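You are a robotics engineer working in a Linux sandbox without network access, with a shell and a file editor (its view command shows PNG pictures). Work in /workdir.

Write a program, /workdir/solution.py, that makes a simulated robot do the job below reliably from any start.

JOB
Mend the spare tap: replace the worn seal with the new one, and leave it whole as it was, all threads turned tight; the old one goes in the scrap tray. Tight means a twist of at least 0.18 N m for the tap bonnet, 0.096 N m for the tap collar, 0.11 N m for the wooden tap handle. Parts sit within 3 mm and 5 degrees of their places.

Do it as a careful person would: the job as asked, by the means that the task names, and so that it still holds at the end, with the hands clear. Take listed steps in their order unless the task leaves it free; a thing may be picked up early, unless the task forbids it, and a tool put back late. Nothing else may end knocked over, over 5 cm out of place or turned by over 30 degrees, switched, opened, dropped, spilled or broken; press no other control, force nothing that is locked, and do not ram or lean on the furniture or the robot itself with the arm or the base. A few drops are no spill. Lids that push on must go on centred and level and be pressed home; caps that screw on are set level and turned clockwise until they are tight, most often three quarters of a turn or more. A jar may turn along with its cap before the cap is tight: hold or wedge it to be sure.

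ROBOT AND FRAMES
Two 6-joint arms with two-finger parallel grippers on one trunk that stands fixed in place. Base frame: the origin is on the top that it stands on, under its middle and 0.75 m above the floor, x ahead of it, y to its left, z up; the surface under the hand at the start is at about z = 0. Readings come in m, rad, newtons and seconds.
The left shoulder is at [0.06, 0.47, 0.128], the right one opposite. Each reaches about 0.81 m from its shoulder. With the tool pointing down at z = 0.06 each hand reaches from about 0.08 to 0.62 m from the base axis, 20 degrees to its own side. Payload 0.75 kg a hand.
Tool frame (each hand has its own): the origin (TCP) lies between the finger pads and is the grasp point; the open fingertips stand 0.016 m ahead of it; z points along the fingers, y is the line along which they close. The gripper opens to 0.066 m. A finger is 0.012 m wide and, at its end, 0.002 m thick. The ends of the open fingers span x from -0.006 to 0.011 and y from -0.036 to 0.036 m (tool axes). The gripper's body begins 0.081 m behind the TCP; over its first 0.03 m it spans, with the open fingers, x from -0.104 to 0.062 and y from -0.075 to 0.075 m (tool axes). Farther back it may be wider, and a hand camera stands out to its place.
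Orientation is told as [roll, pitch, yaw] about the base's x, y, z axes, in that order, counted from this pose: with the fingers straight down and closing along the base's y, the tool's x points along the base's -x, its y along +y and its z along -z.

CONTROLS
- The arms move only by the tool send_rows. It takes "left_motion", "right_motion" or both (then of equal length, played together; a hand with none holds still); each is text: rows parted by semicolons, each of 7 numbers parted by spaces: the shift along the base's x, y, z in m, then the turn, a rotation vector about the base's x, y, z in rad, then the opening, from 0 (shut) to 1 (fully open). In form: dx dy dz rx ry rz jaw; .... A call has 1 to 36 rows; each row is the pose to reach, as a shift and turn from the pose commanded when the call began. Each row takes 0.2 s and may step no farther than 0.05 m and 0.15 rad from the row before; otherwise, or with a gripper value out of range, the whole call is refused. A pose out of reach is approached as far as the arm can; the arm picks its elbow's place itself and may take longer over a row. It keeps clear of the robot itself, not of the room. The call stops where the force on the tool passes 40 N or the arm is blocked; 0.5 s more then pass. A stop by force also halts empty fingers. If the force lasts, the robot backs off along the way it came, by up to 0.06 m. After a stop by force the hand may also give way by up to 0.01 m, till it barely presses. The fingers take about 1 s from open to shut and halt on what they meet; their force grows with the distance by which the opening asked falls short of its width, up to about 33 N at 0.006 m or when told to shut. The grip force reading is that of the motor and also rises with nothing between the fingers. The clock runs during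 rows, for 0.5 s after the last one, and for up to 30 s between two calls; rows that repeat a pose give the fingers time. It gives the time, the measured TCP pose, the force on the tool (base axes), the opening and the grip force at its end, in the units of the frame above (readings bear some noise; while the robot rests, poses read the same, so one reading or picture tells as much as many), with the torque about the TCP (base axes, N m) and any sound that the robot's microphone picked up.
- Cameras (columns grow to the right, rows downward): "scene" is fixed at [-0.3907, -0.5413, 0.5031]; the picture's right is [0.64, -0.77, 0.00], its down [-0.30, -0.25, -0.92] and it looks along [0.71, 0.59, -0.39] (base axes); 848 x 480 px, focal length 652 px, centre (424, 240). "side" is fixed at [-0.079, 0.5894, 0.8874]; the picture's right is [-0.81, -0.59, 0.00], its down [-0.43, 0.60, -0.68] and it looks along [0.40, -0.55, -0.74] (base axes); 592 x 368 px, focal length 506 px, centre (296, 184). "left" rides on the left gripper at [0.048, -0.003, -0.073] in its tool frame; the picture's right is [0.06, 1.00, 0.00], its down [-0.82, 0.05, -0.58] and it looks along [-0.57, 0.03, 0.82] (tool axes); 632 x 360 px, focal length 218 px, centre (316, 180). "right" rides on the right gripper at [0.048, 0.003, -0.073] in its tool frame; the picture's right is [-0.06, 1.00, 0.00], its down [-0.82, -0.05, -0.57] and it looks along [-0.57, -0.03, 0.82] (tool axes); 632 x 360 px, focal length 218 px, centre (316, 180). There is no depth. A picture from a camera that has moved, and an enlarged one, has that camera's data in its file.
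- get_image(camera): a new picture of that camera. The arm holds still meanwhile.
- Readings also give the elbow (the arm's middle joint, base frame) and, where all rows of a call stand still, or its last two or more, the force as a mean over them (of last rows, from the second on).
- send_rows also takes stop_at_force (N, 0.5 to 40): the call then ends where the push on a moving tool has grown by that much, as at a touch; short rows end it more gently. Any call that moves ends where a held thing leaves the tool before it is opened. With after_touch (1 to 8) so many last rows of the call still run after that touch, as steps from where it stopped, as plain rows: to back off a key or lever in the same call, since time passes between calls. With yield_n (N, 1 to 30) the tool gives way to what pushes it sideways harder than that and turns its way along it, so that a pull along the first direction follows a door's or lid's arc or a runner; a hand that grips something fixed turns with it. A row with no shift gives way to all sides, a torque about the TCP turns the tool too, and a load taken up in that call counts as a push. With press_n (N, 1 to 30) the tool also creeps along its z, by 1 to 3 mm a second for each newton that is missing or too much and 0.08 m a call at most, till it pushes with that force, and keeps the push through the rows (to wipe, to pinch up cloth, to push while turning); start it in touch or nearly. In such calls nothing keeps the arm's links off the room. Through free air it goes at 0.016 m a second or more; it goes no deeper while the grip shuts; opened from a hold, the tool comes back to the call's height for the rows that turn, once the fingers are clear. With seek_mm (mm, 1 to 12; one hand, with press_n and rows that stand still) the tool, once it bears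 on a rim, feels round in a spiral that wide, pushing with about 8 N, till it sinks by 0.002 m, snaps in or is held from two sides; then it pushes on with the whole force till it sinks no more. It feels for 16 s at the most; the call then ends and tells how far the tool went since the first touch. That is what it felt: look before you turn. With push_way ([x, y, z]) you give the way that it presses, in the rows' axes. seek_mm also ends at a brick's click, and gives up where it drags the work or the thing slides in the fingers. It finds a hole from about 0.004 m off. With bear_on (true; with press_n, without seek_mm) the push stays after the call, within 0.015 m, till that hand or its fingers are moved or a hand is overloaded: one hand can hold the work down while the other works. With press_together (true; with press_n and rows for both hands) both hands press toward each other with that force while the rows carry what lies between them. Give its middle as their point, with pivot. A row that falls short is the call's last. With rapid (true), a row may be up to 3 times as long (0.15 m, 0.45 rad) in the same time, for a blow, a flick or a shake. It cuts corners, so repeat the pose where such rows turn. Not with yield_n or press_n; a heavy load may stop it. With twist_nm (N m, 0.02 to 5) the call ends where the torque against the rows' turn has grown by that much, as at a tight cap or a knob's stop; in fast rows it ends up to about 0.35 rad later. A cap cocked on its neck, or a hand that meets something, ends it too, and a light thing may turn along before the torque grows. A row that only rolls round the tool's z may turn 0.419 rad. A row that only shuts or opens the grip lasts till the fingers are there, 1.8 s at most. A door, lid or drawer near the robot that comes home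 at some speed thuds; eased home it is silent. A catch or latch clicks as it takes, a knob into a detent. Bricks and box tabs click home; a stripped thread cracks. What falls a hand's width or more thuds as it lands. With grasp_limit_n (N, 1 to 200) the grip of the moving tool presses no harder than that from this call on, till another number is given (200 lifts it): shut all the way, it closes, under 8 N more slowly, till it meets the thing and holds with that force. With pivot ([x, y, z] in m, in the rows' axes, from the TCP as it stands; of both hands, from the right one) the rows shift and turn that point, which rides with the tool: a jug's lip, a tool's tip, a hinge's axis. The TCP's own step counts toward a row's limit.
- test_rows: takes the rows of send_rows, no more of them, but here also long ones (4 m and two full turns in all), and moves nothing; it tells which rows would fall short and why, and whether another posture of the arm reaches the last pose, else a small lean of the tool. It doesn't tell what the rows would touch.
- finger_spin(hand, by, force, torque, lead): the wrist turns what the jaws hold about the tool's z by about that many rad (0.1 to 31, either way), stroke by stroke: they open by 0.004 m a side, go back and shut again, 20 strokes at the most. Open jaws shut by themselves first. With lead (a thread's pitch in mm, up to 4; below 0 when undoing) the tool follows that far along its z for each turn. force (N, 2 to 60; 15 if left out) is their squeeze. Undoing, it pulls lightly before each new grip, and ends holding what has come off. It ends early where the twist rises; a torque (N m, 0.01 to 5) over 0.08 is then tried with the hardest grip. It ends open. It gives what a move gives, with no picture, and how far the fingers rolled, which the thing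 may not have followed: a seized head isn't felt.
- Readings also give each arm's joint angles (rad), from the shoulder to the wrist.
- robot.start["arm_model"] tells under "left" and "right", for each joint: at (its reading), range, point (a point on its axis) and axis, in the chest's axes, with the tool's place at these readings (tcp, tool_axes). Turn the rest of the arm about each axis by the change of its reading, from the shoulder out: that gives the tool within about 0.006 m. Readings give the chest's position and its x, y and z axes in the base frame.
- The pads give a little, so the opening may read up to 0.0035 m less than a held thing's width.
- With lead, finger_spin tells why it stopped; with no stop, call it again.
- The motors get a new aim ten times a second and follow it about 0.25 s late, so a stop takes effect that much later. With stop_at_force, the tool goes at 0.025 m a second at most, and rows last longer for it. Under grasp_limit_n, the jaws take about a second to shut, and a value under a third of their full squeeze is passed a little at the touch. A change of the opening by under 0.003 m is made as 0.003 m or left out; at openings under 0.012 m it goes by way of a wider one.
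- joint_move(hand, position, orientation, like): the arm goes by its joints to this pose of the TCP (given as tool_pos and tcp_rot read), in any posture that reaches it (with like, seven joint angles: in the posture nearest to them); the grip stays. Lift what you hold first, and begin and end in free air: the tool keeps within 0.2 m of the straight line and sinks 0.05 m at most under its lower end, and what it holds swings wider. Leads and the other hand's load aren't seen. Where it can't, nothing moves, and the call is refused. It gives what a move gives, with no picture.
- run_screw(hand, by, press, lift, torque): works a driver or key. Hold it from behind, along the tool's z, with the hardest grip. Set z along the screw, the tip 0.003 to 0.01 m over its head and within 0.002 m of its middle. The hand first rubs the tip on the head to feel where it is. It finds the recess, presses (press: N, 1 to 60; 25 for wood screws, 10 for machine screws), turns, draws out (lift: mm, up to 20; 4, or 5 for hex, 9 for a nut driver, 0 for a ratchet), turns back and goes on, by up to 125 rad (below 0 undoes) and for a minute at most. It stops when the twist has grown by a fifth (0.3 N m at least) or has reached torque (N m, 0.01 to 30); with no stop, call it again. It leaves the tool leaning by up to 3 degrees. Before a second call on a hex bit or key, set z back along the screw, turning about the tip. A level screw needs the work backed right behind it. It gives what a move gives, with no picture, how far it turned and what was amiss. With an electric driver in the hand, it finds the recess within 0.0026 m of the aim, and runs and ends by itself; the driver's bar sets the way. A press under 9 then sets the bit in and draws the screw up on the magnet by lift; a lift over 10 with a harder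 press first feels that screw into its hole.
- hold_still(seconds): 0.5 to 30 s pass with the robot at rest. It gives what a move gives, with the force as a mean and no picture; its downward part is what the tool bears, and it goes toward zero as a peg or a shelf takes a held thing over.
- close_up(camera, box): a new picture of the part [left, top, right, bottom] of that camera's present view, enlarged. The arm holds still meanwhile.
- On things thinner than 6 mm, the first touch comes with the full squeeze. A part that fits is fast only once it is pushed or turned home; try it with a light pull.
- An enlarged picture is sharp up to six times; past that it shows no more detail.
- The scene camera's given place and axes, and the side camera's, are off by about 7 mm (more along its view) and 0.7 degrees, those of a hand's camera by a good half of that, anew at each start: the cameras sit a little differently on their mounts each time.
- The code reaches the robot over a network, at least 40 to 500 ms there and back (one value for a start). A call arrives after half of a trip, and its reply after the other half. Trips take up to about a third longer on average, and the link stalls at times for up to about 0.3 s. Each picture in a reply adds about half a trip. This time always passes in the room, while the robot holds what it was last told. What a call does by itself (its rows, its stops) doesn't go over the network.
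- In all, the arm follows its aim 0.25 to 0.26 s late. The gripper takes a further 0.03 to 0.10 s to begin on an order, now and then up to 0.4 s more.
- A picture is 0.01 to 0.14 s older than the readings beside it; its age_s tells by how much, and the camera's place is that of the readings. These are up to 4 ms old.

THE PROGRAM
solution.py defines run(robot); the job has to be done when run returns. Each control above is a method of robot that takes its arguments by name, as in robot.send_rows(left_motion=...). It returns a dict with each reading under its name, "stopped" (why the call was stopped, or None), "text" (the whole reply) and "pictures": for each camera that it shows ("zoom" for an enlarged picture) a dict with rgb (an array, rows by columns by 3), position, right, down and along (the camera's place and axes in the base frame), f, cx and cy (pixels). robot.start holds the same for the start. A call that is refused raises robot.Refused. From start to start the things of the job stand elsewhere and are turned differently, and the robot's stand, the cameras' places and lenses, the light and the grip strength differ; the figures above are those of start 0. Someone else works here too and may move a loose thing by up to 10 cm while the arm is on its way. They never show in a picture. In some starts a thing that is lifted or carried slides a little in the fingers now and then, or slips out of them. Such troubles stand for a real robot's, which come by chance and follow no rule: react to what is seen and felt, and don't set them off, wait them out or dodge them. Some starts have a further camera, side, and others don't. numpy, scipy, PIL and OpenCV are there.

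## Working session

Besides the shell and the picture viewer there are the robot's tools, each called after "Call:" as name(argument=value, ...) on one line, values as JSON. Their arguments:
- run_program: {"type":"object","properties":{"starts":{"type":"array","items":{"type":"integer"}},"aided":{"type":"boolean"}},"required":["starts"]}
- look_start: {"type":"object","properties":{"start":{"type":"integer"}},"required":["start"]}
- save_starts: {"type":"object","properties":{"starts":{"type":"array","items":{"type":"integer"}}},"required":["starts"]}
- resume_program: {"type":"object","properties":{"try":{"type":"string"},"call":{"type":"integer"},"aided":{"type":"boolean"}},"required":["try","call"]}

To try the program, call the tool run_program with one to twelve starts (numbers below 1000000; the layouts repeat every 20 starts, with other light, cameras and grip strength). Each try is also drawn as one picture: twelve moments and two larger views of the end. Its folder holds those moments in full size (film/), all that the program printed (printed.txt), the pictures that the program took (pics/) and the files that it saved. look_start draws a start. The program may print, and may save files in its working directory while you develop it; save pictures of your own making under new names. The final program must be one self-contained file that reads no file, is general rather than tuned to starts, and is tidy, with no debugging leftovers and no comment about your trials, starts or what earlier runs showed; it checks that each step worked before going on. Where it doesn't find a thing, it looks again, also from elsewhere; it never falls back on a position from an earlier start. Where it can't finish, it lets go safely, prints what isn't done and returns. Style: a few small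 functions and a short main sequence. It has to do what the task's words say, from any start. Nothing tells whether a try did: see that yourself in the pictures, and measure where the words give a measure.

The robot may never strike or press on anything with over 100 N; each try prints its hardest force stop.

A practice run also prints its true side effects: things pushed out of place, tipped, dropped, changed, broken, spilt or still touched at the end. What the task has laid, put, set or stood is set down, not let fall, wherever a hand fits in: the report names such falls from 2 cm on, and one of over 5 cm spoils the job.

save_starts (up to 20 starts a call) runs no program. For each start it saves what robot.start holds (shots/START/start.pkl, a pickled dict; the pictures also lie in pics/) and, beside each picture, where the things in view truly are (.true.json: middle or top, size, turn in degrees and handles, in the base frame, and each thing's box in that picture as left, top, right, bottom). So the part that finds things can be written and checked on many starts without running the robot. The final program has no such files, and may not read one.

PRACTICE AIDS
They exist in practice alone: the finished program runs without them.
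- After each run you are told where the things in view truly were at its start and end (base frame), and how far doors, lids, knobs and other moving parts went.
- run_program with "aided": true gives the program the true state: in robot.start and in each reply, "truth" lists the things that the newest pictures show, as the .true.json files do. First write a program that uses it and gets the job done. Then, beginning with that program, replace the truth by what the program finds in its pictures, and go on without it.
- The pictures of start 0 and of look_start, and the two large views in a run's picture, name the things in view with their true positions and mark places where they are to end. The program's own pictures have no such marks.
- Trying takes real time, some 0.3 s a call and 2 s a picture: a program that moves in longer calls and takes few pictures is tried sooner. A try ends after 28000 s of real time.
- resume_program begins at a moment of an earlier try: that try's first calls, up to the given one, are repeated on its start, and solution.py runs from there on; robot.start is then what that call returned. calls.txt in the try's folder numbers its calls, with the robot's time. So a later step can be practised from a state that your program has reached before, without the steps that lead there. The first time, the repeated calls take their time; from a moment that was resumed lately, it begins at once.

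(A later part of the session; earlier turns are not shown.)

```bash
cd /workdir; cat dev/final.sh; cat dev/build.sh; cat dev/core.py
```

```text
#!/bin/bash
cd /workdir; cat dev/core.py dev/vision.py dev/calib.py dev/maps.py dev/job.py > solution.py; python3 -c "import solution"; wc solution.py
#!/bin/bash
# build.sh [checkpoint file or -] [stop step] [extra py file]
cd /workdir; (cat dev/core.py dev/vision.py dev/calib.py dev/maps.py dev/job.py dev/dbg.py; [ -f "$1" ] && cat $1; [ -n "$2" ] && echo "STOP='$2'"; [ -f "$3" ] && cat $3) > solution.py; python3 -c "import solution"
"""Mend the spare tap: take it apart, scrap the worn seal, and build it up again on the new one.

Each arm corrects its readings from its own pictures and finds the parts by fitting their outlines to enlarged ones.
The right arm works on the tap; the left one takes the worn seal to the tray. A step that fails is begun again after
a fresh look. Lengths are in m and angles in rad, except that shapes are given in mm.
"""
import itertools
from dataclasses import dataclass

import cv2
import numpy as np
from scipy.optimize import least_squares
from scipy.spatial.transform import Rotation

UP = np.array([0., 0., 1.])
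STANDING, DOWN = np.eye(3), np.diag([-1., 1., -1.])     # axes of an upright part, and of a tool that points down
FINGERTIPS = np.array([0.0034, 0, 0.016])               # the point between the fingers' ends, in the tool's frame
SPAN = 0.066                                            # the full opening
JOINTS = [0, 1, 3, 4, 5, 6]                             # the joint readings that move
LAG = np.array([1.5, 11.5, 6.0]) / 1000                 # how far friction keeps the first three behind their command
LEAN = 0.014                                            # the lean of the hand that is put up with in fine moves


class Trouble(Exception):
    """A step did not work."""


# Geometry

def rot(vector):
    return Rotation.from_rotvec(vector).as_matrix()


def vec(matrix):
    return Rotation.from_matrix(matrix).as_rotvec()


def norm(v):
    return np.linalg.norm(v, axis=-1)


def unit(v):
    return v / (norm(v)[..., None] + 1e-12)


def at(place, z):
    return np.array([place[0], place[1], z])


def heading(angle):
    return np.stack([np.cos(angle), np.sin(angle), 0 * angle], -1)


def upright(yaw):
    return rot(yaw * UP) @ DOWN


def camera_axes(picture):
    return Rotation.from_matrix(np.array([picture[k] for k in ("right", "down", "along")]).T).as_matrix()


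class View:
    """A picture with its camera's pose. Those made by an arm also know the tool's pose and opening."""

    def __init__(self, picture, place=None, axes=None, tool=None, gap=SPAN):
        self.rgb, self.f, self.tool, self.gap = picture["rgb"], picture["f"], tool, gap
        self.centre = np.array([picture["cx"], picture["cy"]]) - 0.5
        self.place = np.array(picture["position"]) if place is None else place
        self.axes = camera_axes(picture) if axes is None else axes

    def pixel(self, points):
        seen = (points - self.place) @ self.axes
        return seen[..., :2] / np.maximum(seen[..., 2:], 1e-3) * self.f + self.centre

    def scale(self, point):
        return self.f / ((point - self.place) @ self.axes[:, 2])

    def shows(self, points):
        """Which points lie in the picture and are not hidden by the fingers."""
        pixels, (place, axes) = self.pixel(points), self.tool
        eye, rays = (self.place - place) @ axes, (points - self.place) @ axes
        _, y, z = np.moveaxis(eye + rays * eye[0] / np.maximum(-rays[..., :1], eye[0]), -1, 0)
        hidden = (abs(y) > self.gap / 2) & (z < 0.035)
        return ((pixels > 0) & (pixels < np.array(self.rgb.shape[1::-1]) - 1)).all(-1) & ~hidden

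    def box(self, points, margin):
        """The part of the picture that holds some points, with a margin in m around them."""
        size, pixels = np.array(self.rgb.shape[1::-1]), self.pixel(points)
        room = margin * self.scale(points)[:, None]
        low, high = (pixels - room).min(0), (pixels + room).max(0)
        half = size * np.clip(((high - low) / size).max() / 2, 1 / 12, 1 / 2)
        middle = np.clip((low + high) / 2, half, size - half)
        return [int(round(v)) for v in (*(middle - half), *(middle + half))]


class Arm:
    """One arm with its hand and camera. Poses are pairs of place and axes, corrected for the errors of the readings."""

    def __init__(self, robot, side):
        self.robot, self.side, self.reply = robot, side, robot.start
        self.model = robot.start["arm_model"][side]
        self.chest = np.array(robot.start["chest position"])
        self.shoulder = self.chest + self.model["point"][1]
        self.sign = 1 if side == "right" else -1
        self.errors = np.zeros(13)      # of six joints, the camera's place and axes, and the sag of the wrist
        self.lead = np.zeros(3)         # how far the command of the first three joints is ahead of them
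        self.aim, self.jaw, self.stopped = -UP, 1.0, ""
        self.picture = robot.start["pictures"][side]
        place, axes = self.reading()
        self.mount = axes.T @ (self.picture["position"] - place), axes.T @ camera_axes(self.picture)

    def get(self, name):
        return np.array(self.reply[f"{self.side}_{name}"])

    def reading(self):
        return self.get("tool_pos"), Rotation.from_euler("xyz", self.get("tcp_rot")).as_matrix() @ DOWN

    def jacobian(self):
        turn, shift, columns = np.eye(3), np.zeros(3), []
        change = self.get("joint angles") - self.model["at"]
        for k in JOINTS:
            axis, point = np.array(self.model["axis"][k]), self.chest + self.model["point"][k]
            columns.append([*np.cross(turn @ axis, self.get("tool_pos") - turn @ point - shift), *turn @ axis])
            step = rot(axis * change[k])
            turn, shift = turn @ step, shift + turn @ (point - step @ point)
        return np.array(columns).T

    def corrected(self, place, axes, jacobian):
        sag = np.cross(UP, axes[:, 2]) @ jacobian[3:] * [0, 0, 0, 1, 1, 0]
        twist = jacobian @ (self.errors[:6] + self.errors[12] * sag)
        return place + twist[:3], rot(twist[3:]) @ axes

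    def pose(self):
        return self.corrected(*self.reading(), self.jacobian())

    def camera(self, place, axes):
        return place + axes @ (self.mount[0] + self.errors[6:9]), axes @ self.mount[1] @ rot(self.errors[9:12])

    def view(self, picture, jacobian):
        axes = camera_axes(picture) @ self.mount[1].T
        tool = self.corrected(picture["position"] - axes @ self.mount[0], axes, jacobian)
        return View(picture, *self.camera(*tool), tool, self.get("finger_gap"))

    def look(self, points=None, margin=0.0):
        """A new view from the hand, enlarged round some points if they are given."""
        if points is None:
            picture = self.picture = self.robot.get_image(camera=self.side)["pictures"][self.side]
        else:
            box = View(self.picture, *self.camera(*self.pose())).box(points, margin)
            picture = self.robot.close_up(camera=self.side, box=box)["pictures"]["zoom"]
        return self.view(picture, self.jacobian())

    def motion(self, rows):
        return {self.side + "_motion": "; ".join(" ".join(f"{v:.5f}" for v in (*row, self.jaw)) for row in rows)}

    def reaches(self, poses):
        """Whether the arm can follow some poses, turning the short way from each to the next."""
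        rows = [np.zeros(6)]
        for pose in poses:
            row = self.off(*pose)
            rows.append(min(row, row - 2 * np.pi * np.r_[0, 0, 0, unit(row[3:])], key=lambda way: norm(way - rows[-1])))
        return "fall short" not in self.robot.test_rows(**self.motion(rows))["text"]

    def send(self, rows, **options):
        """Play rows of shift and turn and keep track of the command. An unasked stop or a lost grip is trouble."""
        place, angles = self.get("tool_pos"), self.get("joint angles")
        self.reply = self.robot.send_rows(**self.motion(rows), **options)
        self.stopped = self.reply["stopped"] or ""
        reset = "measured one" in self.stopped or "out of reach" in self.reply["text"]
        self.aim = self.reading()[1][:, 2] if reset else rot(rows[-1][3:]) @ self.aim
        moved = (self.get("joint angles") - angles)[JOINTS[:3]]
        lead = self.lead + self.joint_steps(place + rows[-1][:3] - self.get("tool_pos"))
        sliding = np.clip(np.minimum(abs(moved), np.sign(moved) * (lead - self.lead + moved)) / 0.015, 0, 1)
        lead += sliding * (np.sign(moved) * LAG - lead)
        if "press_n" in options:
            lead = LAG * np.clip(moved / 0.01, -1, 1)
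        self.lead = np.zeros(3) if self.stopped else np.clip(lead, -LAG - 0.01, LAG + 0.01)
        if self.stopped and "asked" not in self.stopped and "seek_mm" not in options:
            raise Trouble(self.stopped.split(": ", 1)[-1].split(";")[0])
        if self.jaw == 0 and not self.holds():
            raise Trouble("the fingers are empty")

    def holds(self):
        return self.jaw == 0 and self.get("finger_gap") > 0.012

    def blocked(self, way):
        return self.get("force") @ unit(way) < -18

    def grip(self, gap):
        self.jaw = gap / SPAN
        self.send([np.zeros(6)])

    def wrist(self):
        return self.get("joint angles")[6]

    def roll(self, to, pace=0.41, about=0.0, wait=0, **options):
        """Roll the wrist to an angle, round a line that lies `about` off the TCP along the tool's x."""
        angle, offset = to - self.wrist(), about * self.pose()[1][:, 0]
        shares = np.r_[[0] * wait, np.linspace(0, 1, int(abs(angle) / pace) + 2)[1:]]
        try:
            self.send([np.r_[offset - rot(s * angle * self.aim) @ offset, s * angle * self.aim] for s in shares], **options)
        except self.robot.Refused:
            if pace < 0.15:
                raise
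            self.roll(to, 0.149, about, min(wait, 1), **options)

    def joint_steps(self, shift):
        return np.linalg.lstsq(self.jacobian()[:3, :3], shift, rcond=0.02)[0]

    def shift(self, shift, turn=(0, 0, 0), pace=0.03, **options):
        twist = np.r_[shift, turn]
        count = int(max(norm(twist[:3]) / pace, norm(twist[3:]) / 0.14)) + 1
        self.send([twist * (k + 1) / count for k in range(count)], **options)

    def off(self, place, axes):
        """The shift and turn that would take the tool to a pose."""
        now, turned = self.pose()
        return np.r_[place - now, vec(axes @ turned.T)]

    def go(self, place, axes, **options):
        self.shift(*np.split(self.off(place, axes), 2), **options)

    def nudge(self, twist, lean=LEAN):
        """A small step. The shoulder sticks most, so it rests where a slight lean of the hand does as well."""
        jacobian, weights = self.jacobian(), np.array([1, 1, 1, 0.01, 0.01, 0.01])
        steps = np.linalg.lstsq(jacobian * weights[:, None] * [1, 0, 1, 1, 1, 1], twist * weights, rcond=1e-4)[0]
        if norm((jacobian @ steps - twist)[3:5]) > lean:
            steps = np.linalg.lstsq(jacobian, twist, rcond=0.01)[0]
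        way, share = np.sign(steps[:3]), np.minimum(abs(steps[:3]) / 0.003, 1)
        extra = way * np.maximum(LAG - way * self.lead, 0) * share - self.lead * (share < 0.01)
        self.shift(*np.split(0.8 * jacobian @ (steps + np.r_[extra, 0, 0, 0]), 2), pace=0.01)

    def relax(self):
        """Bring the command to where the arm is, so that it pushes on nothing."""
        self.shift(*np.split(-self.jacobian()[:, :3] @ self.lead, 2))

    def settle(self, place, axes, within):
        """Nudge the tool till it is at a pose and at rest, or bears on something."""
        before = self.off(place, axes)
        for _ in range(8):
            twist = self.off(place, axes)
            resting, before = abs(twist[2] - before[2]) < 2 * within + 0.001, twist
            if resting and norm(twist[:3] * [1, 1, 0.6]) < within and norm(twist[3:5]) < 1.3 * LEAN:
                return
            if self.blocked(twist[:3]):
                return self.relax()
            self.nudge(twist)

    def bearing(self, place):
        return np.arctan2(place[1] - self.shoulder[1], place[0] - self.shoulder[0])
```

```bash
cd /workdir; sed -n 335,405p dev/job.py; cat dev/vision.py
```

```text
    half, corner = half_way(part.shape), 0.0027 * np.clip(-axes[2, 0] / 0.3, -1, 1)
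    along, height = (max(half, 2 * half - 0.018), -0.006) if lying(own) else (half, part.grasp - half)
    return foot + along * own[:, 2] + height * UP - axes @ (FINGERTIPS + [corner, 0, 0])


def askew(own):
    """The lean of the tool that would stand a part upright, given its axes in the tool's frame."""
    return np.arctan2(-own[0, 2], -own[2, 2])


def stations(arm, part, foot, axes, own, side):
    """Two places to look at a part from, and the one to grasp it at. The standing handle is met from the side."""
    place = grasp_place(part, foot, axes, own)
    if part is HANDLE and not lying(own):
        return place + 0.05 * at(axes[:, 0], 0) + 0.085 * UP, place + 0.05 * at(axes[:, 0], 0) + 0.03 * UP, place
    if part in arm.stack:
        hover, back = place + (STEM_TOP + 0.014 - part.seat) * UP, 0.015 * UP + 0.02 * at(axes[:, 0], 0)
    else:
        hover, back = place - 0.04 * axes[:, 2], -0.015 * axes[:, 2]
    return hover + back + 0.045 * side * axes[:, 1], hover, place


def grasps(arm, part, foot, own):
    """The ways to take a part, with costs for what is hard for the arm, near to other things or tried before."""
    bearing, free, points = arm.bearing(foot), clearance(arm, arm.ground), obstacles(arm, stem=not on_stem(arm, foot))
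    turns, leans = np.linspace(-2.8, 2.8, 29), [-0.6, -0.4, -0.2, 0, 0.2, 0.4, 0.55, 0.7]
    if part in arm.stack:
        turns, leans = [0], np.arange(0, 0.75, 0.05) if part is WORN else [0]
    elif lying(own):
        turns = np.angle(complex(*own[:2, 2]) * np.array([1, -1]) / np.exp(1j * bearing)).clip(-2.85, 2.85)
    tips = FINGERTIPS + [(x, side * (part.room / 2 + y), 0) for x in (-0.006, 0.006) for y in (-0.003, 0.004) for side in (-1, 1)]
    for turn, lean, side in itertools.product(turns, leans, (1, -1)):
        axes = tilted(bearing + turn, lean)
        places = stations(arm, part, foot, axes, own, side)
        cost = 0.05 * abs(turn) + 0.5 * abs(askew(axes.T @ own)) + strain(arm, places[2] + 0.05 * UP, axes)
        cost += sum(0.25 * ((side * axes[:, 1] @ old + 1) / 2) ** 6 + 0.25 * (axes[:, 1] @ old) ** 8 for old in arm.tried)
        if part not in arm.stack:
            cost += max(crowding(points, part, place, axes) for place in (places[0], places[2], places[2] + 0.012 * UP))
            cost += (under(free, places[2] + tips @ axes.T) == 0).mean() + 0.1 * (under(free, places[2][None] - 0.1 * axes.T) == 0).mean()
        yield cost, axes, places


def centre(arm, part, foot, axes, own):
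    """Bring the open fingers round a part, and return where it is."""
    for _ in range(4):
        arm.settle(grasp_place(part, foot, axes, own), axes, within=0.0009)
        foot = sight(arm, part.shape, foot, 0.004, 0.002 if part.thread else 0, own)
        if norm(arm.off(grasp_place(part, foot, axes, own), axes)[:3] * [1, 1, 0.6]) < 0.0013:
            break
    return foot


def clasp(arm, part, foot, axes, own=STANDING):
    """Centre the fingers on a part and shut them; afresh if the hand has crept up or down meanwhile."""
    for _ in range(3):
        arm.grip(part.width + 0.01)
        foot = centre(arm, part, foot, axes, own)
        arm.grip(0)
        if lying(own) or abs(arm.off(grasp_place(part, foot, axes, own), axes)[2]) < (0.004 if part.thread else 0.002):
            break
    arm.relax()
    place, axes = arm.pose()
    arm.held = (foot - place) @ axes, axes.T @ own
    return foot


def inspect(arm, part, foot, own):
    """Choose how to take a part and look at it from two places. Returns its pose, and the hand's axes and stations."""
    mounted = part in arm.stack
    axes, places = cheapest(arm, grasps(arm, part, foot, own))
    _, hover, grasp = places - foot


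# Fitting outlines to pictures

def half_way(shape):
    return (shape[0][0][1] + shape[0][-1][1]) / 2000


def outline(shape, eye):
    """Short pieces (middles and spans, m) of the edges that a turned shape shows to an eye, in the shape's own frame."""
    profile, rims, eye = np.array(shape[0], float), shape[1], eye * 1000
    toward, far = np.arctan2(eye[1], eye[0]), max(norm(eye[:2]), 1e-6)
    (r, z), (dr, dz) = profile[:-1].T, np.diff(profile, axis=0).T
    grazing = np.arccos(np.clip((r + dr / (dz + 1e-9) * (eye[2] - z)) / far, -1, 1))
    grazing = np.r_[np.pi * (eye[2] < z[0]), grazing, np.pi * (eye[2] > profile[-1, 1])]
    lines = []
    for k, side in itertools.product(range(len(r)), (-1, 1)):
        if 0 < grazing[k + 1] < np.pi:
            radii, heights = np.linspace(profile[k], profile[k + 1], int(dz[k] / 1.5) + 2).T
            lines.append(radii[:, None] * heading(toward + side * grazing[k + 1]) + heights[:, None] * UP)
    arcs = [(*corner, *sorted(grazing[k:k + 2])) for k, corner in enumerate(profile) if tuple(corner) not in rims]
    for (radius, height, first, last), side in itertools.product(arcs + [(*rim, 0, np.pi) for rim in rims], (-1, 1)):
        angles = toward + side * np.linspace(first, last, int((last - first) * radius) + 1)
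        lines.append(radius * heading(angles) + height * UP)
    points = np.concatenate([(line[1:] + line[:-1]) / 2 for line in lines])
    spans = np.concatenate([np.diff(line, axis=0) for line in lines])
    probes = points[:, None] + unit(eye - points)[:, None] * np.geomspace(0.7, 100, 24)[:, None]
    hidden = (norm(probes[..., :2]) < np.interp(probes[..., 2], profile[:, 1], profile[:, 0], 0, 0) - 0.1).any(1)
    return points[~hidden] / 1000, spans[~hidden] / 1000


def edge_field(view, blur):
    """Direction of the colour edges as a doubled angle, weighted by how clear they are."""
    smooth = cv2.GaussianBlur(np.sqrt(view.rgb.astype(np.float32) + 10), (0, 0), blur)
    gx, gy = (cv2.Sobel(smooth, -1, k, 1 - k) * blur / 8 for k in (1, 0))
    field = np.dstack([(gx * gx - gy * gy).sum(2), (2 * gx * gy).sum(2)])
    size = np.sqrt(norm(field))[..., None] + 1e-6
    return (field / size / (size + 0.15)).astype(np.float32)


def sample(image, pixels):
    return cv2.remap(image, pixels.astype(np.float32), None, cv2.INTER_LINEAR)


def edge_match(view, field, shape, poses, axes):
    """How well a shape's outline lies on the edges, from 0 to 1, for poses given as place of its middle and small tilt."""
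    middle, half = poses[:, :3].mean(0), half_way(shape)
    points, spans = outline(shape, (view.place - middle) @ axes + half * UP)
    points, spans = (points - half * UP) @ axes.T, spans @ axes.T
    pixels = view.pixel(middle + points)
    u, v = (view.pixel(middle + points + spans) - pixels).T
    length = np.hypot(u, v) + 1e-9
    weight = view.shows(middle + points) / length
    found = sample(field, view.pixel(poses[:, None, :3] + points + np.cross(poses[:, None, 3:], points)))
    return found.reshape(len(poses), -1) @ (np.c_[v * v - u * u, -2 * u * v] * weight[:, None]).ravel() / (weight @ length ** 2 + 1)


def fit(views, shape, guess, span, axes=STANDING, lean=0.0):
    """Foot, axes and score of a shape that lies within span (x, y, z) of a guess and may be tilted a little from its axes."""
    span, random, half = np.array(span, float), np.random.default_rng(0), half_way(shape)
    step, middle = max(0.001, span.max() / 18, lean * half), guess + half * axes[:, 2]
    counts = 2 * np.ceil(span / step / [1, 1, 2]).astype(int) + 1
    poses = np.stack(np.meshgrid(*map(np.linspace, middle - span, middle + span, counts), 0, 0, 0), -1).reshape(-1, 6)
    for size in np.geomspace(step, 0.0001, 4):
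        fields = [edge_field(view, max(0.9, 0.35 * size * view.scale(middle))) for view in views]
        jitter = np.r_[np.eye(6)[:3] * np.r_[span > 0, 0, 0, 0], np.c_[np.zeros((2, 3)), axes.T[:2]] * lean / step] * size / 2
        for _ in range(3):
            scores = np.mean([edge_match(view, field, shape, poses, axes) for view, field in zip(views, fields)], 0)
            best = poses[np.argsort(-scores)[:12]]
            steps = random.normal(size=(300, 12)) @ (best - best[0]) / 3 + random.normal(size=(300, 5)) @ jitter * random.random((300, 1))
            poses = np.r_[best[:1], best[0] + steps]
            poses[:, :3] = np.clip(poses[:, :3], middle - span - step, middle + span + step)
    axes = rot(best[0, 3:]) @ axes
    return best[0, :3] - half * axes[:, 2], axes, scores.max()


def wire(corners):
    """Points (m) along the line through some corners (mm)."""
    corners = np.array(corners) / 1000
    return np.concatenate([np.linspace(a, b, int(norm(b - a) / 0.004) + 1, endpoint=False) for a, b in zip(corners, corners[1:])])


def wire_match(view, field, points):
    """How well the line through some points lies on the edges."""
    pixels = view.pixel(points)
    u, v = unit(np.gradient(pixels, axis=0)).T
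    return ((sample(field, pixels[None])[0] * np.c_[v * v - u * u, -2 * u * v]).sum(1) * view.shows(points)).mean()
```

```bash
cd /workdir; cat dev/dbg.py; cat dev/off.py; cat dev/sv.py; cat dev/f.sh dev/lg.sh dev/sum.sh; cat dev/fault.py
```

```text
import pickle, time, base64, zlib, traceback, sys
np.set_printoptions(precision=4, suppress=True, linewidth=200)
def log(*a):
    with open('log.txt','a') as f: _print(*a,file=f)
_print=print
def print(*a): log('!!',*a,'#%d'%_R[0].n); _print(*a)
_n=[0]; _step=['']; STATE=None; STOP=None; FAULT=None; _R=[None]; _W={}
def keep(name,v,**kw):
    _n[0]+=1
    d={k:x for k,x in vars(v).items() if k in('f','centre','place','axes','tool','gap')}; d.update(kw)
    d['jpg']=cv2.imencode('.jpg',v.rgb[...,::-1],[1,93])[1]
    pickle.dump(d,open('v%03d_%s.pkl'%(_n[0],name),'wb')); return v
def truth(r):
    return {t['name']:t for t in r.get('truth',[])}
def tl(robot,*names):
    return ' '.join('%s %s %s/%s'%(n.split()[-1] if 'seal' not in n else n.replace(' seal',''),(np.array(t.get('centre',t.get('top')))*1000).round().astype(int).tolist(),t['yaw'],t.get('tilt')) for n,t in robot.T.items() if any(n.endswith(k) for k in names))
def who():
    f,out=sys._getframe(2),[]
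    while f and f.f_code.co_name!='persist':
        if f.f_code.co_name not in('shift','go','nudge','<genexpr>','sight','g'): out.append(f.f_code.co_name)
        f=f.f_back
    return '<'.join(out[:3])
_send=Arm.send
def send(arm,rows,**kw):
    w=who()
    if FAULT: FAULT(arm,w,rows)
    try: _send(arm,rows,**kw)
    finally:
        p,R=arm.pose()
        log(' .',w,'#%d'%arm.robot.n,'p',(p*1000).round(1),'t',np.degrees(R[:2,2]).round(1),'gap %.1f'%(arm.get('finger_gap')*1000),'F',arm.get('force'),'T',arm.get('torque')[2],'q6 %.2f'%arm.wrist(),arm.stopped[:70],*[l[:60] for l in arm.reply['text'].split('\n') if 'heard' in l or 'out of reach' in l])
Arm.send=send
class Proxy:
    def __init__(s,robot,n=0): s._r,s.n,s.start,s.Refused=robot,n,robot.start,robot.Refused; s.T=truth(robot.start)
    def __getattr__(s,k):
        def f(**kw):
            s.n+=1; r=getattr(s._r,k)(**kw); s.T.update(truth(r)); s.clock=r.get('clock',0)
            with open('calls.pkl','ab') as f: pickle.dump((s.n,k,kw,{a:b for a,b in r.items() if a!='pictures'}),f)
            return r
        return f
PARTS={p.name:p for p in(WORN,SEAL,WASHER,BONNET,COLLAR,HANDLE)}
def _slim(p): return dict(p,rgb=np.zeros((*p['rgb'].shape[:2],0),np.uint8))
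def _enc(v):
    if isinstance(v,Part): return ('PART',v.name)
    if isinstance(v,np.ndarray) and v.ndim==3 and v.size>1e5: return ('IMG',cv2.imencode('.jpg',v,[1,92])[1])
    if isinstance(v,np.ndarray) and v.ndim==2 and v.size>1e5: return ('RED',np.clip(v,0,255).astype(np.uint8))
    if isinstance(v,list): return [_enc(x) for x in v]
    if isinstance(v,dict): return {_enc(k):_enc(x) for k,x in v.items()}
    return v
def _dec(v):
    if isinstance(v,tuple) and len(v)==2 and isinstance(v[0],str): return PARTS[v[1]] if v[0]=='PART' else cv2.imdecode(v[1],1) if v[0]=='IMG' else v[1].astype(np.float32)
    if isinstance(v,list): return [_dec(x) for x in v]
    if isinstance(v,dict): return {_dec(k):_dec(x) for k,x in v.items()}
    return v
def checkpoint(k,name,attempt):
    arms={}
    for arm in _W.values():
        d={a:_enc(v) for a,v in vars(arm).items() if a not in('robot','picture','reply')}
        d['picture']=_slim(arm.picture); d['reply']={a:v for a,v in arm.reply.items() if a not in('pictures','arm_model','truth','text')}; arms[arm.side]=d
    robot=_R[0]
    open('cp_%02d%s_%s_call%d.txt'%(k,'r'*attempt,name,robot.n),'w').write("STATE='%s'\n"%base64.b64encode(zlib.compress(pickle.dumps((k,attempt,arms,robot.n,{c:_slim(p) for c,p in robot.start['pictures'].items()},robot.T)))).decode())
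_k=[0,0,0]
_persist,_finish,_let_go,_pick,_locate=persist,finish,let_go,pick,locate
def finish(arm,part):
    if _k[0]>=_k[1]: _finish(arm,part)
def let_go(arm,part):
    if sys._getframe(1).f_code.co_name=='persist': checkpoint(_k[0],_step[0],1)
    _let_go(arm,part)
def locate(arm,part):
    if _k[2]: _k[2]=0; raise Trouble('resumed')
    return _locate(arm,part)
def pick(arm,part,*a):
    _pick(arm,part,*a); log('   picked',tl(arm.robot,'stand',part.name.split()[-1]))
def persist(arm,step,part):
    _k[0]+=1
    if _k[0]<_k[1]: return True
    _step[0]=step.__name__+'_'+part.name.split()[-1]
    if _step[0]==STOP: raise SystemExit
    checkpoint(_k[0],_step[0],0)
    log('==',_step[0],'call',arm.robot.n,'t',arm.reply['clock'])
    try: return _persist(arm,step,part)
    finally: log('   truth',tl(arm.robot,'stand',part.name.split()[-1]))
_fit=fit
def fit(views,shape,guess,span,axes=np.eye(3),lean=0.0):
    p,A,sc=_fit(views,shape,guess,span,axes,lean)
    w=who()
    if len(views)<3:
        if len(views)>1: keep(_step[0],views[1],shape=shape,fit=p,fit_axes=A,guess=guess,score=sc,who=w,span=span)
        keep(_step[0],views[0],shape=shape,fit=p,fit_axes=A,guess=guess,score=sc,who=w,span=span)
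        log('    fit v%03d'%_n[0],w.split('<')[0],(p*1000).round(1),'d',((p-guess)*1000).round(1),'s %.2f'%sc,'tool',(views[0].tool[1].T@(p-views[0].tool[0])*1000).round(1),np.degrees(A[:2,2]).round(1) if lean else '')
    return p,A,sc
_take_stock=take_stock
def take_stock(arm,part):
    try: _take_stock(arm,part)
    finally: cv2.imwrite('map%d_%s.png'%(arm.robot.n,arm.side),arm.ground[...,::-1]); log('   stock',len(arm.stack),arm.tap,'facing',None if arm.facing is None else round(np.degrees(np.arctan2(arm.facing[1,0],arm.facing[0,0]))-90),tl(arm.robot,'stand',part.name))
_Worker=Worker
def Worker(robot,side,stack):
    if not STATE: arm=_Worker(robot,side,stack)
    else:
        k,attempt,arms,robot.n,cams,robot.T=pickle.loads(zlib.decompress(base64.b64decode(STATE)))
        robot.start=dict(robot.start,pictures=cams); _k[1]=k; _k[2]=attempt
        arm=_Worker.__new__(_Worker); vars(arm).update(_dec(arms[side])); arm.robot=robot; stack[:]=arm.stack; arm.stack=stack
    _W[side]=arm; return arm
_run=run
def run(robot):
    _R[0]=Proxy(robot)
    try: _run(_R[0]); log('== end',_R[0].n)
    except SystemExit: print('stopped')
    except Exception: log(traceback.format_exc()); print(traceback.format_exc()[-400:])
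import glob,sys,json
for f in ('core','vision','calib','maps','job'): exec(open('/workdir/dev/%s.py'%f).read())
import pickle,time
np.set_printoptions(precision=4, suppress=True, linewidth=200)
sys.path.insert(0,'/workdir')
from mont import mont
log=print
def lv(f):
    v=View.__new__(View); vars(v).update(pickle.load(open(f,'rb'))); v.name=f
    if hasattr(v,'jpg'): v.rgb=cv2.imdecode(v.jpg,1)[...,::-1].copy()
    if not hasattr(v,'gap'): v.gap=.066
    return v
def lvs(p): return [lv(f) for f in sorted(glob.glob(p+'.pkl'))]
def draw(v,shape,p,axes=np.eye(3),im=None,col=(255,0,255),k=1):
    if im is None: im=cv2.resize(np.ascontiguousarray(v.rgb[...,::-1]),None,fx=k,fy=k,interpolation=cv2.INTER_CUBIC)
    pts,_=outline(shape,(v.place-p)@axes)
    pts=pts[v.shows(p+pts@axes.T)]
    for u in v.pixel(p+pts@axes.T): cv2.circle(im,tuple(int(round(x*16)) for x in np.clip((u+.5)*k-.5,-1e4,1e4)),16,col,-1,cv2.LINE_AA,4)
    return im
def true0(s):
    T={}
    for f in glob.glob('/workdir/shots/%d/pics/*.true.json'%(s%20)):
        for t in json.load(open(f))['things']: T[t['name']]=t
    return T
def calls(d):
    out=[]
    with open(d+'/calls.pkl','rb') as f:
        while True:
            try: out.append(pickle.load(f))
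            except EOFError: return out
def show(v):
    im=draw(v,v.shape,v.fit,v.fit_axes) if hasattr(v,'fit') else np.ascontiguousarray(v.rgb[...,::-1])
    t='/'.join(v.name.split('/')[-2:])[:-4]+(' %.2f'%v.score if hasattr(v,'score') else '')
    cv2.putText(im,t,(4,18),0,0.6,(0,0,0),4);cv2.putText(im,t,(4,18),0,0.6,(0,255,255),1);return im
class _Rb: pass
def picture(d,name):
    p=json.load(open('%s/pics/%s.json'%(d,name))); p['rgb']=cv2.imread('%s/pics/%s.png'%(d,name))[...,::-1].copy(); return p
def sweeps(d):
    """[(arm, shots, first call)] for each sweep of a run"""
    rb=_Rb(); rb.start=pickle.load(open('/workdir/shots/0/start.pkl','rb')); rb.start=dict(rb.start,pictures={s:picture(d,'000_'+s) for s in('left','right')})
    names=sorted((f.split('/')[-1][:-5] for f in glob.glob(d+'/pics/*.json') if '/000_' not in f),key=lambda s:int(s.split('_')[0]))
    C=calls(d); out=[]; cur=[]; i=0; arms={}
    for n,k,kw,r in C:
        if k=='send_rows': last=r
        if k in('get_image','close_up'):
            name=names[i]; i+=1
            if k=='get_image':
                if cur and n!=cur[-1][0]+2: cur=[]
                cur.append((n,kw['camera'],name,last))
                if len(cur)==len(SURVEY): out.append(cur); cur=[]
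    res=[]
    for cur in out:
        side=cur[0][1]; shots=[]
        if side not in arms: arms[side]=Worker(rb,side,[])
        arm=arms[side]
        for n,_,name,r in cur:
            arm.reply=r; p=picture(d,name)
            if not shots and not hasattr(arm,'m0'):
                place,axes=arm.reading(); arm.mount=arm.m0=axes.T@(p['position']-place),axes.T@camera_axes(p)
            shots.append((p,arm.jacobian()))
        res.append((arm,shots,cur[0][0],arm.get('finger_gap')))
    return res
# sv.py cols width run n n n [run n n]  -> /tmp/m.jpg
exec(open('/workdir/dev/off.py').read())
ims=[]
for a in sys.argv[3:]:
    if '_' in a: d=a
    else:
        lo,hi=(a.split('-')*2)[:2]
        for n in range(int(lo),int(hi)+1): ims+=[show(v) for v in lvs('/workdir/runs/%s/v%03d_*'%(d,n))]
mont(ims,'/tmp/m.jpg',int(sys.argv[1]),int(sys.argv[2]))
f () 
{ 
    W=150 dev/lg.sh runs/$1/log.txt | awk -v a=$2 -v b=$3 '{if(match($0,/#[0-9]+/)) n=substr($0,RSTART+1,RLENGTH-1)+0} n>=a&&n<=b' | awk '/ stance /{ if($0~/\] \[[-0-9. ]*\]$/){l=$0; next} } {if(l){print l; l=""} print}' | grep -v -E "sweep|follow|overlook|find_tap|settle<approach|slide<pick|relax" | awk '/slide</{s=$0; next} {if(s){print s; s=""} print}' | cut -c1-${4:-130}
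}
#!/bin/bash
cat "$@" | sed -E "s/np.float64//g; s/array//g; s/stopped in row ([0-9]*) \((right|left) hand\): /STOP\1 /; s/['()]//g; s/, /,/g; s/\[ +/[/g; s/ +\]/]/g; s/\. / /g; s/\.\]/]/g" | tr -s ' ' | cut -c1-${W:-200}
#!/bin/bash
# sum.sh run_dir [from pattern]
grep -E '^(!!|   stock)' /workdir/runs/$1/log.txt | awk -v p="${2:-.}" '$0~p{f=1} f' | sed -E "s/np.float64//; s/\(the readings.*\)//; s/stand \[.*\] -?[0-9.]+\/0 ([a-z])/\1/; s/FAULT \[[^]]*\]/FAULT/" | awk '{k=substr($0,1,8); if(k=="   stock"){ s=$0; sub(/\[[^]]*\] facing [-0-9]*/,"",s); if(s==last) next; last=s; print s} else print}' | cut -c1-110 | /workdir/dev/lg.sh | head -${3:-30}

NEAR,ANY=0.15,0.4
_plan={}
def FAULT(arm,w,rows):
    if not arm.holds() or not w.startswith('follow') or arm.tap is None: return
    if 'rng' not in _plan: _plan['rng']=np.random.default_rng(int(arm.robot.start['pictures']['scene']['position'][0]*1e5)%9973+arm.robot.n)
    rng=_plan['rng']; key=(_step[0],arm.attempt)
    if key not in _plan:
        u=rng.random()*(1 if arm.attempt==0 else 1e3)
        _plan[key]=['near',rng.uniform(.025,.13)] if u<NEAR else ['any',rng.uniform(.1,.7)] if u<NEAR+ANY else ['none',0]
    plan=_plan[key]; p=arm.pose()[0]; last=p
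    for k,row in enumerate(rows):
        q=p+row[:3]; a,b=norm((last-arm.tap)[:2]),norm((q-arm.tap)[:2])
        if plan[0]=='any': plan[1]-=norm(q-last)
        if plan[0]=='any' and plan[1]<0 or plan[0]=='near' and (a-plan[1])*(b-plan[1])<0:
            log('!! FAULT',plan,'to tap %.3f z %.3f'%(b,q[2])); plan[0]='none'
            jaw=(arm.get('finger_gap')+0.012)/SPAN; rs=list(rows[:k+2])+[rows[min(k+1,len(rows)-1)]]
            arm.motion=lambda rows:{arm.side+'_motion':'; '.join(' '.join('%.5f'%v for v in(*r,0 if i<k else jaw)) for i,r in enumerate(rows))}
            arm.jaw=jaw
            try: _send(arm,rs)
            finally: del arm.motion
            arm.jaw=0; _send(arm,[np.zeros(6)]*3)
            return
        last=q
```

```bash
cd /workdir; sed -n 318,336p dev/job.py; . dev/f.sh; ls runs | tail -40; ls runs/037_start238 | grep cp_; f 037_start238 303 380 150
```

```text
    arm.facing = max((rot(yaw * UP) for yaw in np.arange(0, 2 * np.pi, 0.05)),
                     key=lambda own: sum(wire_match(*seen, arm.tap + STAND @ own.T) for seen in zip(views, fields)))


def free_spot(arm, part):
    """A bare place in front of the shoulder: farther out if the hand must lean, and farthest for the tall handle."""
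    room = np.minimum(clearance(arm, arm.ground), away(arm.shoulder) - 0.21)
    for other, (place, _) in arm.places.items():
        room = np.minimum(room, away(place) - 0.09 * (HANDLE in (part, other)))
    wish = arm.shoulder + [0.44 if part is HANDLE else 0.36 if abs(askew(arm.held[1])) > 0.3 else 0.28, 0, 0]
    return peaks(np.minimum(room, 0.07) - 0.1 * away(wish))[0]


# Taking parts

def grasp_place(part, foot, axes, own=STANDING):
    """Where the TCP goes to hold a part. Leaning fingers hold it with their lower corner; a lying handle by its thick end."""
    half, corner = half_way(part.shape), 0.0027 * np.clip(-axes[2, 0] / 0.3, -1, 1)
    along, height = (max(half, 2 * half - 0.018), -0.006) if lying(own) else (half, part.grasp - half)
033_start146
033_start150
033_start152
033_start153
033_start155
033_start156
033_start157
034_start155
035_start200
035_start201
035_start202
035_start203
035_start204
035_start205
035_start206
035_start207
035_start208
035_start209
036_start210
036_start211
036_start212
036_start213
036_start214
036_start215
036_start216
036_start217
036_start218
036_start219
037_start230
037_start231
037_start232
037_start233
037_start234
037_start235
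037_start236
037_start237
037_start238
037_start239
037_start254
037_start274
cp_01_park_handle_call6.txt
cp_02_park_collar_call132.txt
cp_03_park_bonnet_call207.txt
cp_04_park_washer_call303.txt
cp_05_scrap_seal_call358.txt
cp_05r_scrap_seal_call1073.txt
cp_05r_scrap_seal_call426.txt
cp_05r_scrap_seal_call498.txt
cp_05r_scrap_seal_call575.txt
cp_05r_scrap_seal_call663.txt
cp_05r_scrap_seal_call742.txt
cp_05r_scrap_seal_call821.txt
cp_05r_scrap_seal_call902.txt
cp_05r_scrap_seal_call990.txt
 grip<inspect<approach #306 p [347.5 -542.7 199.6] t [-1.6 0.9] gap 41.8 F [0.4 0.9 -1.2] T 0.02 q6 -0.06 
 fit v041 inspect [246.3 -139.6 3.2] d [-1.3 -0.4 3] s 0.63 tool [-12.2 -45.8 201.2] 
 fit v042 inspect [246.4 -140.3 121.2] d [0.1 -0.7 -0] s 0.62 tool [-11.5 -45.9 83.1] 
 inspect<approach<pick #313 p [248 -137 187.2] t [-0.2 -0.2] gap 41.8 F [-0.9 -3.7 -1] T -0.03 q6 -0.03 
 fit v044 inspect [247 -140.1 119.8] d [0.6 0.2 -1.4] s 0.51 tool [3.4 -0.9 66.9] 
 approach<pick<pick #315 p [250.5 -133.6 141.6] t [0.4 0.8] gap 41.8 F [-0.5 0.5 1.8] T -0.03 q6 -0.04 
 grip<clasp<pick #316 p [251.5 -134.2 141] t [0.7 0.7] gap 32.8 F [1 -0.4 0.7] T -0.01 q6 -0.03 
 settle<centre<clasp #317 p [249.8 -136.2 137.6] t [0.3 0.2] gap 32.8 F [1.2 1.9 1.6] T -0.01 q6 -0.04 
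 settle<centre<clasp #318 p [248.9 -137.2 135.8] t [0.2 0.1] gap 32.8 F [1.6 2.7 1.7] T -0.01 q6 -0.04 
 fit v045 centre [247.2 -140.5 119.8] d [0.2 -0.4 0] s 0.53 tool [4.1 0 15.5] 
 grip<clasp<pick #320 p [249 -137.4 134.9] t [0.1 0.1] gap 22.0 F [2 2.6 3.5] T 0.0 q6 -0.04 
 slide<lift_off<pick #337 p [248.8 -138 175.1] t [-0 -0.1] gap 22.0 F [2.3 4.6 0.9] T -0.02 q6 -0.04 
 picked stand [243,-142,76] -69.0/0 washer [244,-143,161] -71.0/1
 fit v046 in_hand [386.4 -355.3 38.2] d [0.9 0.3 -0.4] s 0.71 tool [2.9 -0.2 15.2] 
 settle<set_down<park #346 p [389.2 -354.5 31.9] t [-0.2 -0.1] gap 22.0 F [0.8 0.4 2.5] T -0.03 q6 -0.04 
 settle<set_down<park #347 p [388.9 -354.5 28.4] t [0.6 0.2] gap 22.0 F [1.4 0.5 -0.5] T 0.01 q6 -0.04 
 touch_down<set_down<park #348 p [389.3 -354.5 24.8] t [1 0.2] gap 22.0 F [-0.6 0.3 -0.6] T -0.02 q6 -0.04 STOP6 the force on the tool changed by as m
 touch_down<set_down<park #349 p [388.2 -354.8 24.6] t [0.7 0.1] gap 22.0 F [-0.7 0.3 -0.6] T -0.02 q6 -0.04 STOP4 the force on the tool changed by as
 grip<set_down<park #350 p [387.8 -355.1 24.6] t [0.5 0.3] gap 36.0 F [0.5 1.2 -0.5] T 0.06 q6 -0.04 
 grip<set_down<park #351 p [386.7 -355.6 24.8] t [0.3 0.2] gap 42.0 F [-2.3 0.5 0.2] T 0.01 q6 -0.04 
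 fit v047 set_down [386 -355.5 8] d [0.1 0.3 8] s 0.71 tool [0.9 -0.1 16.1] 
 truth stand [243,-142,76] -69.0/0 washer [380,-358,9] -112.0/0
 grip<let_go<let_go #353 p [386.8 -355.6 24.8] t [0.3 0.1] gap 42.0 F [-1.5 0.1 -0.7] T 0.0 q6 -0.04 
== scrap_seal call 358 t 2.8
```

```bash
cd /workdir; python3 dev/sv.py 3 500 037_start238 41-47 037_start237 44-46 ; ls runs/037_start237/ | grep washer | head -20
```

```text
cp_04_park_washer_call375.txt
cp_07_mount_washer_call597.txt
v050_park_washer.pkl
v051_park_washer.pkl
v052_park_washer.pkl
v053_park_washer.pkl
v054_park_washer.pkl
v055_park_washer.pkl
v056_park_washer.pkl
v080_mount_washer.pkl
v081_mount_washer.pkl
v082_mount_washer.pkl
v083_mount_washer.pkl
v084_mount_washer.pkl
v085_mount_washer.pkl
v086_mount_washer.pkl
v087_mount_washer.pkl
```

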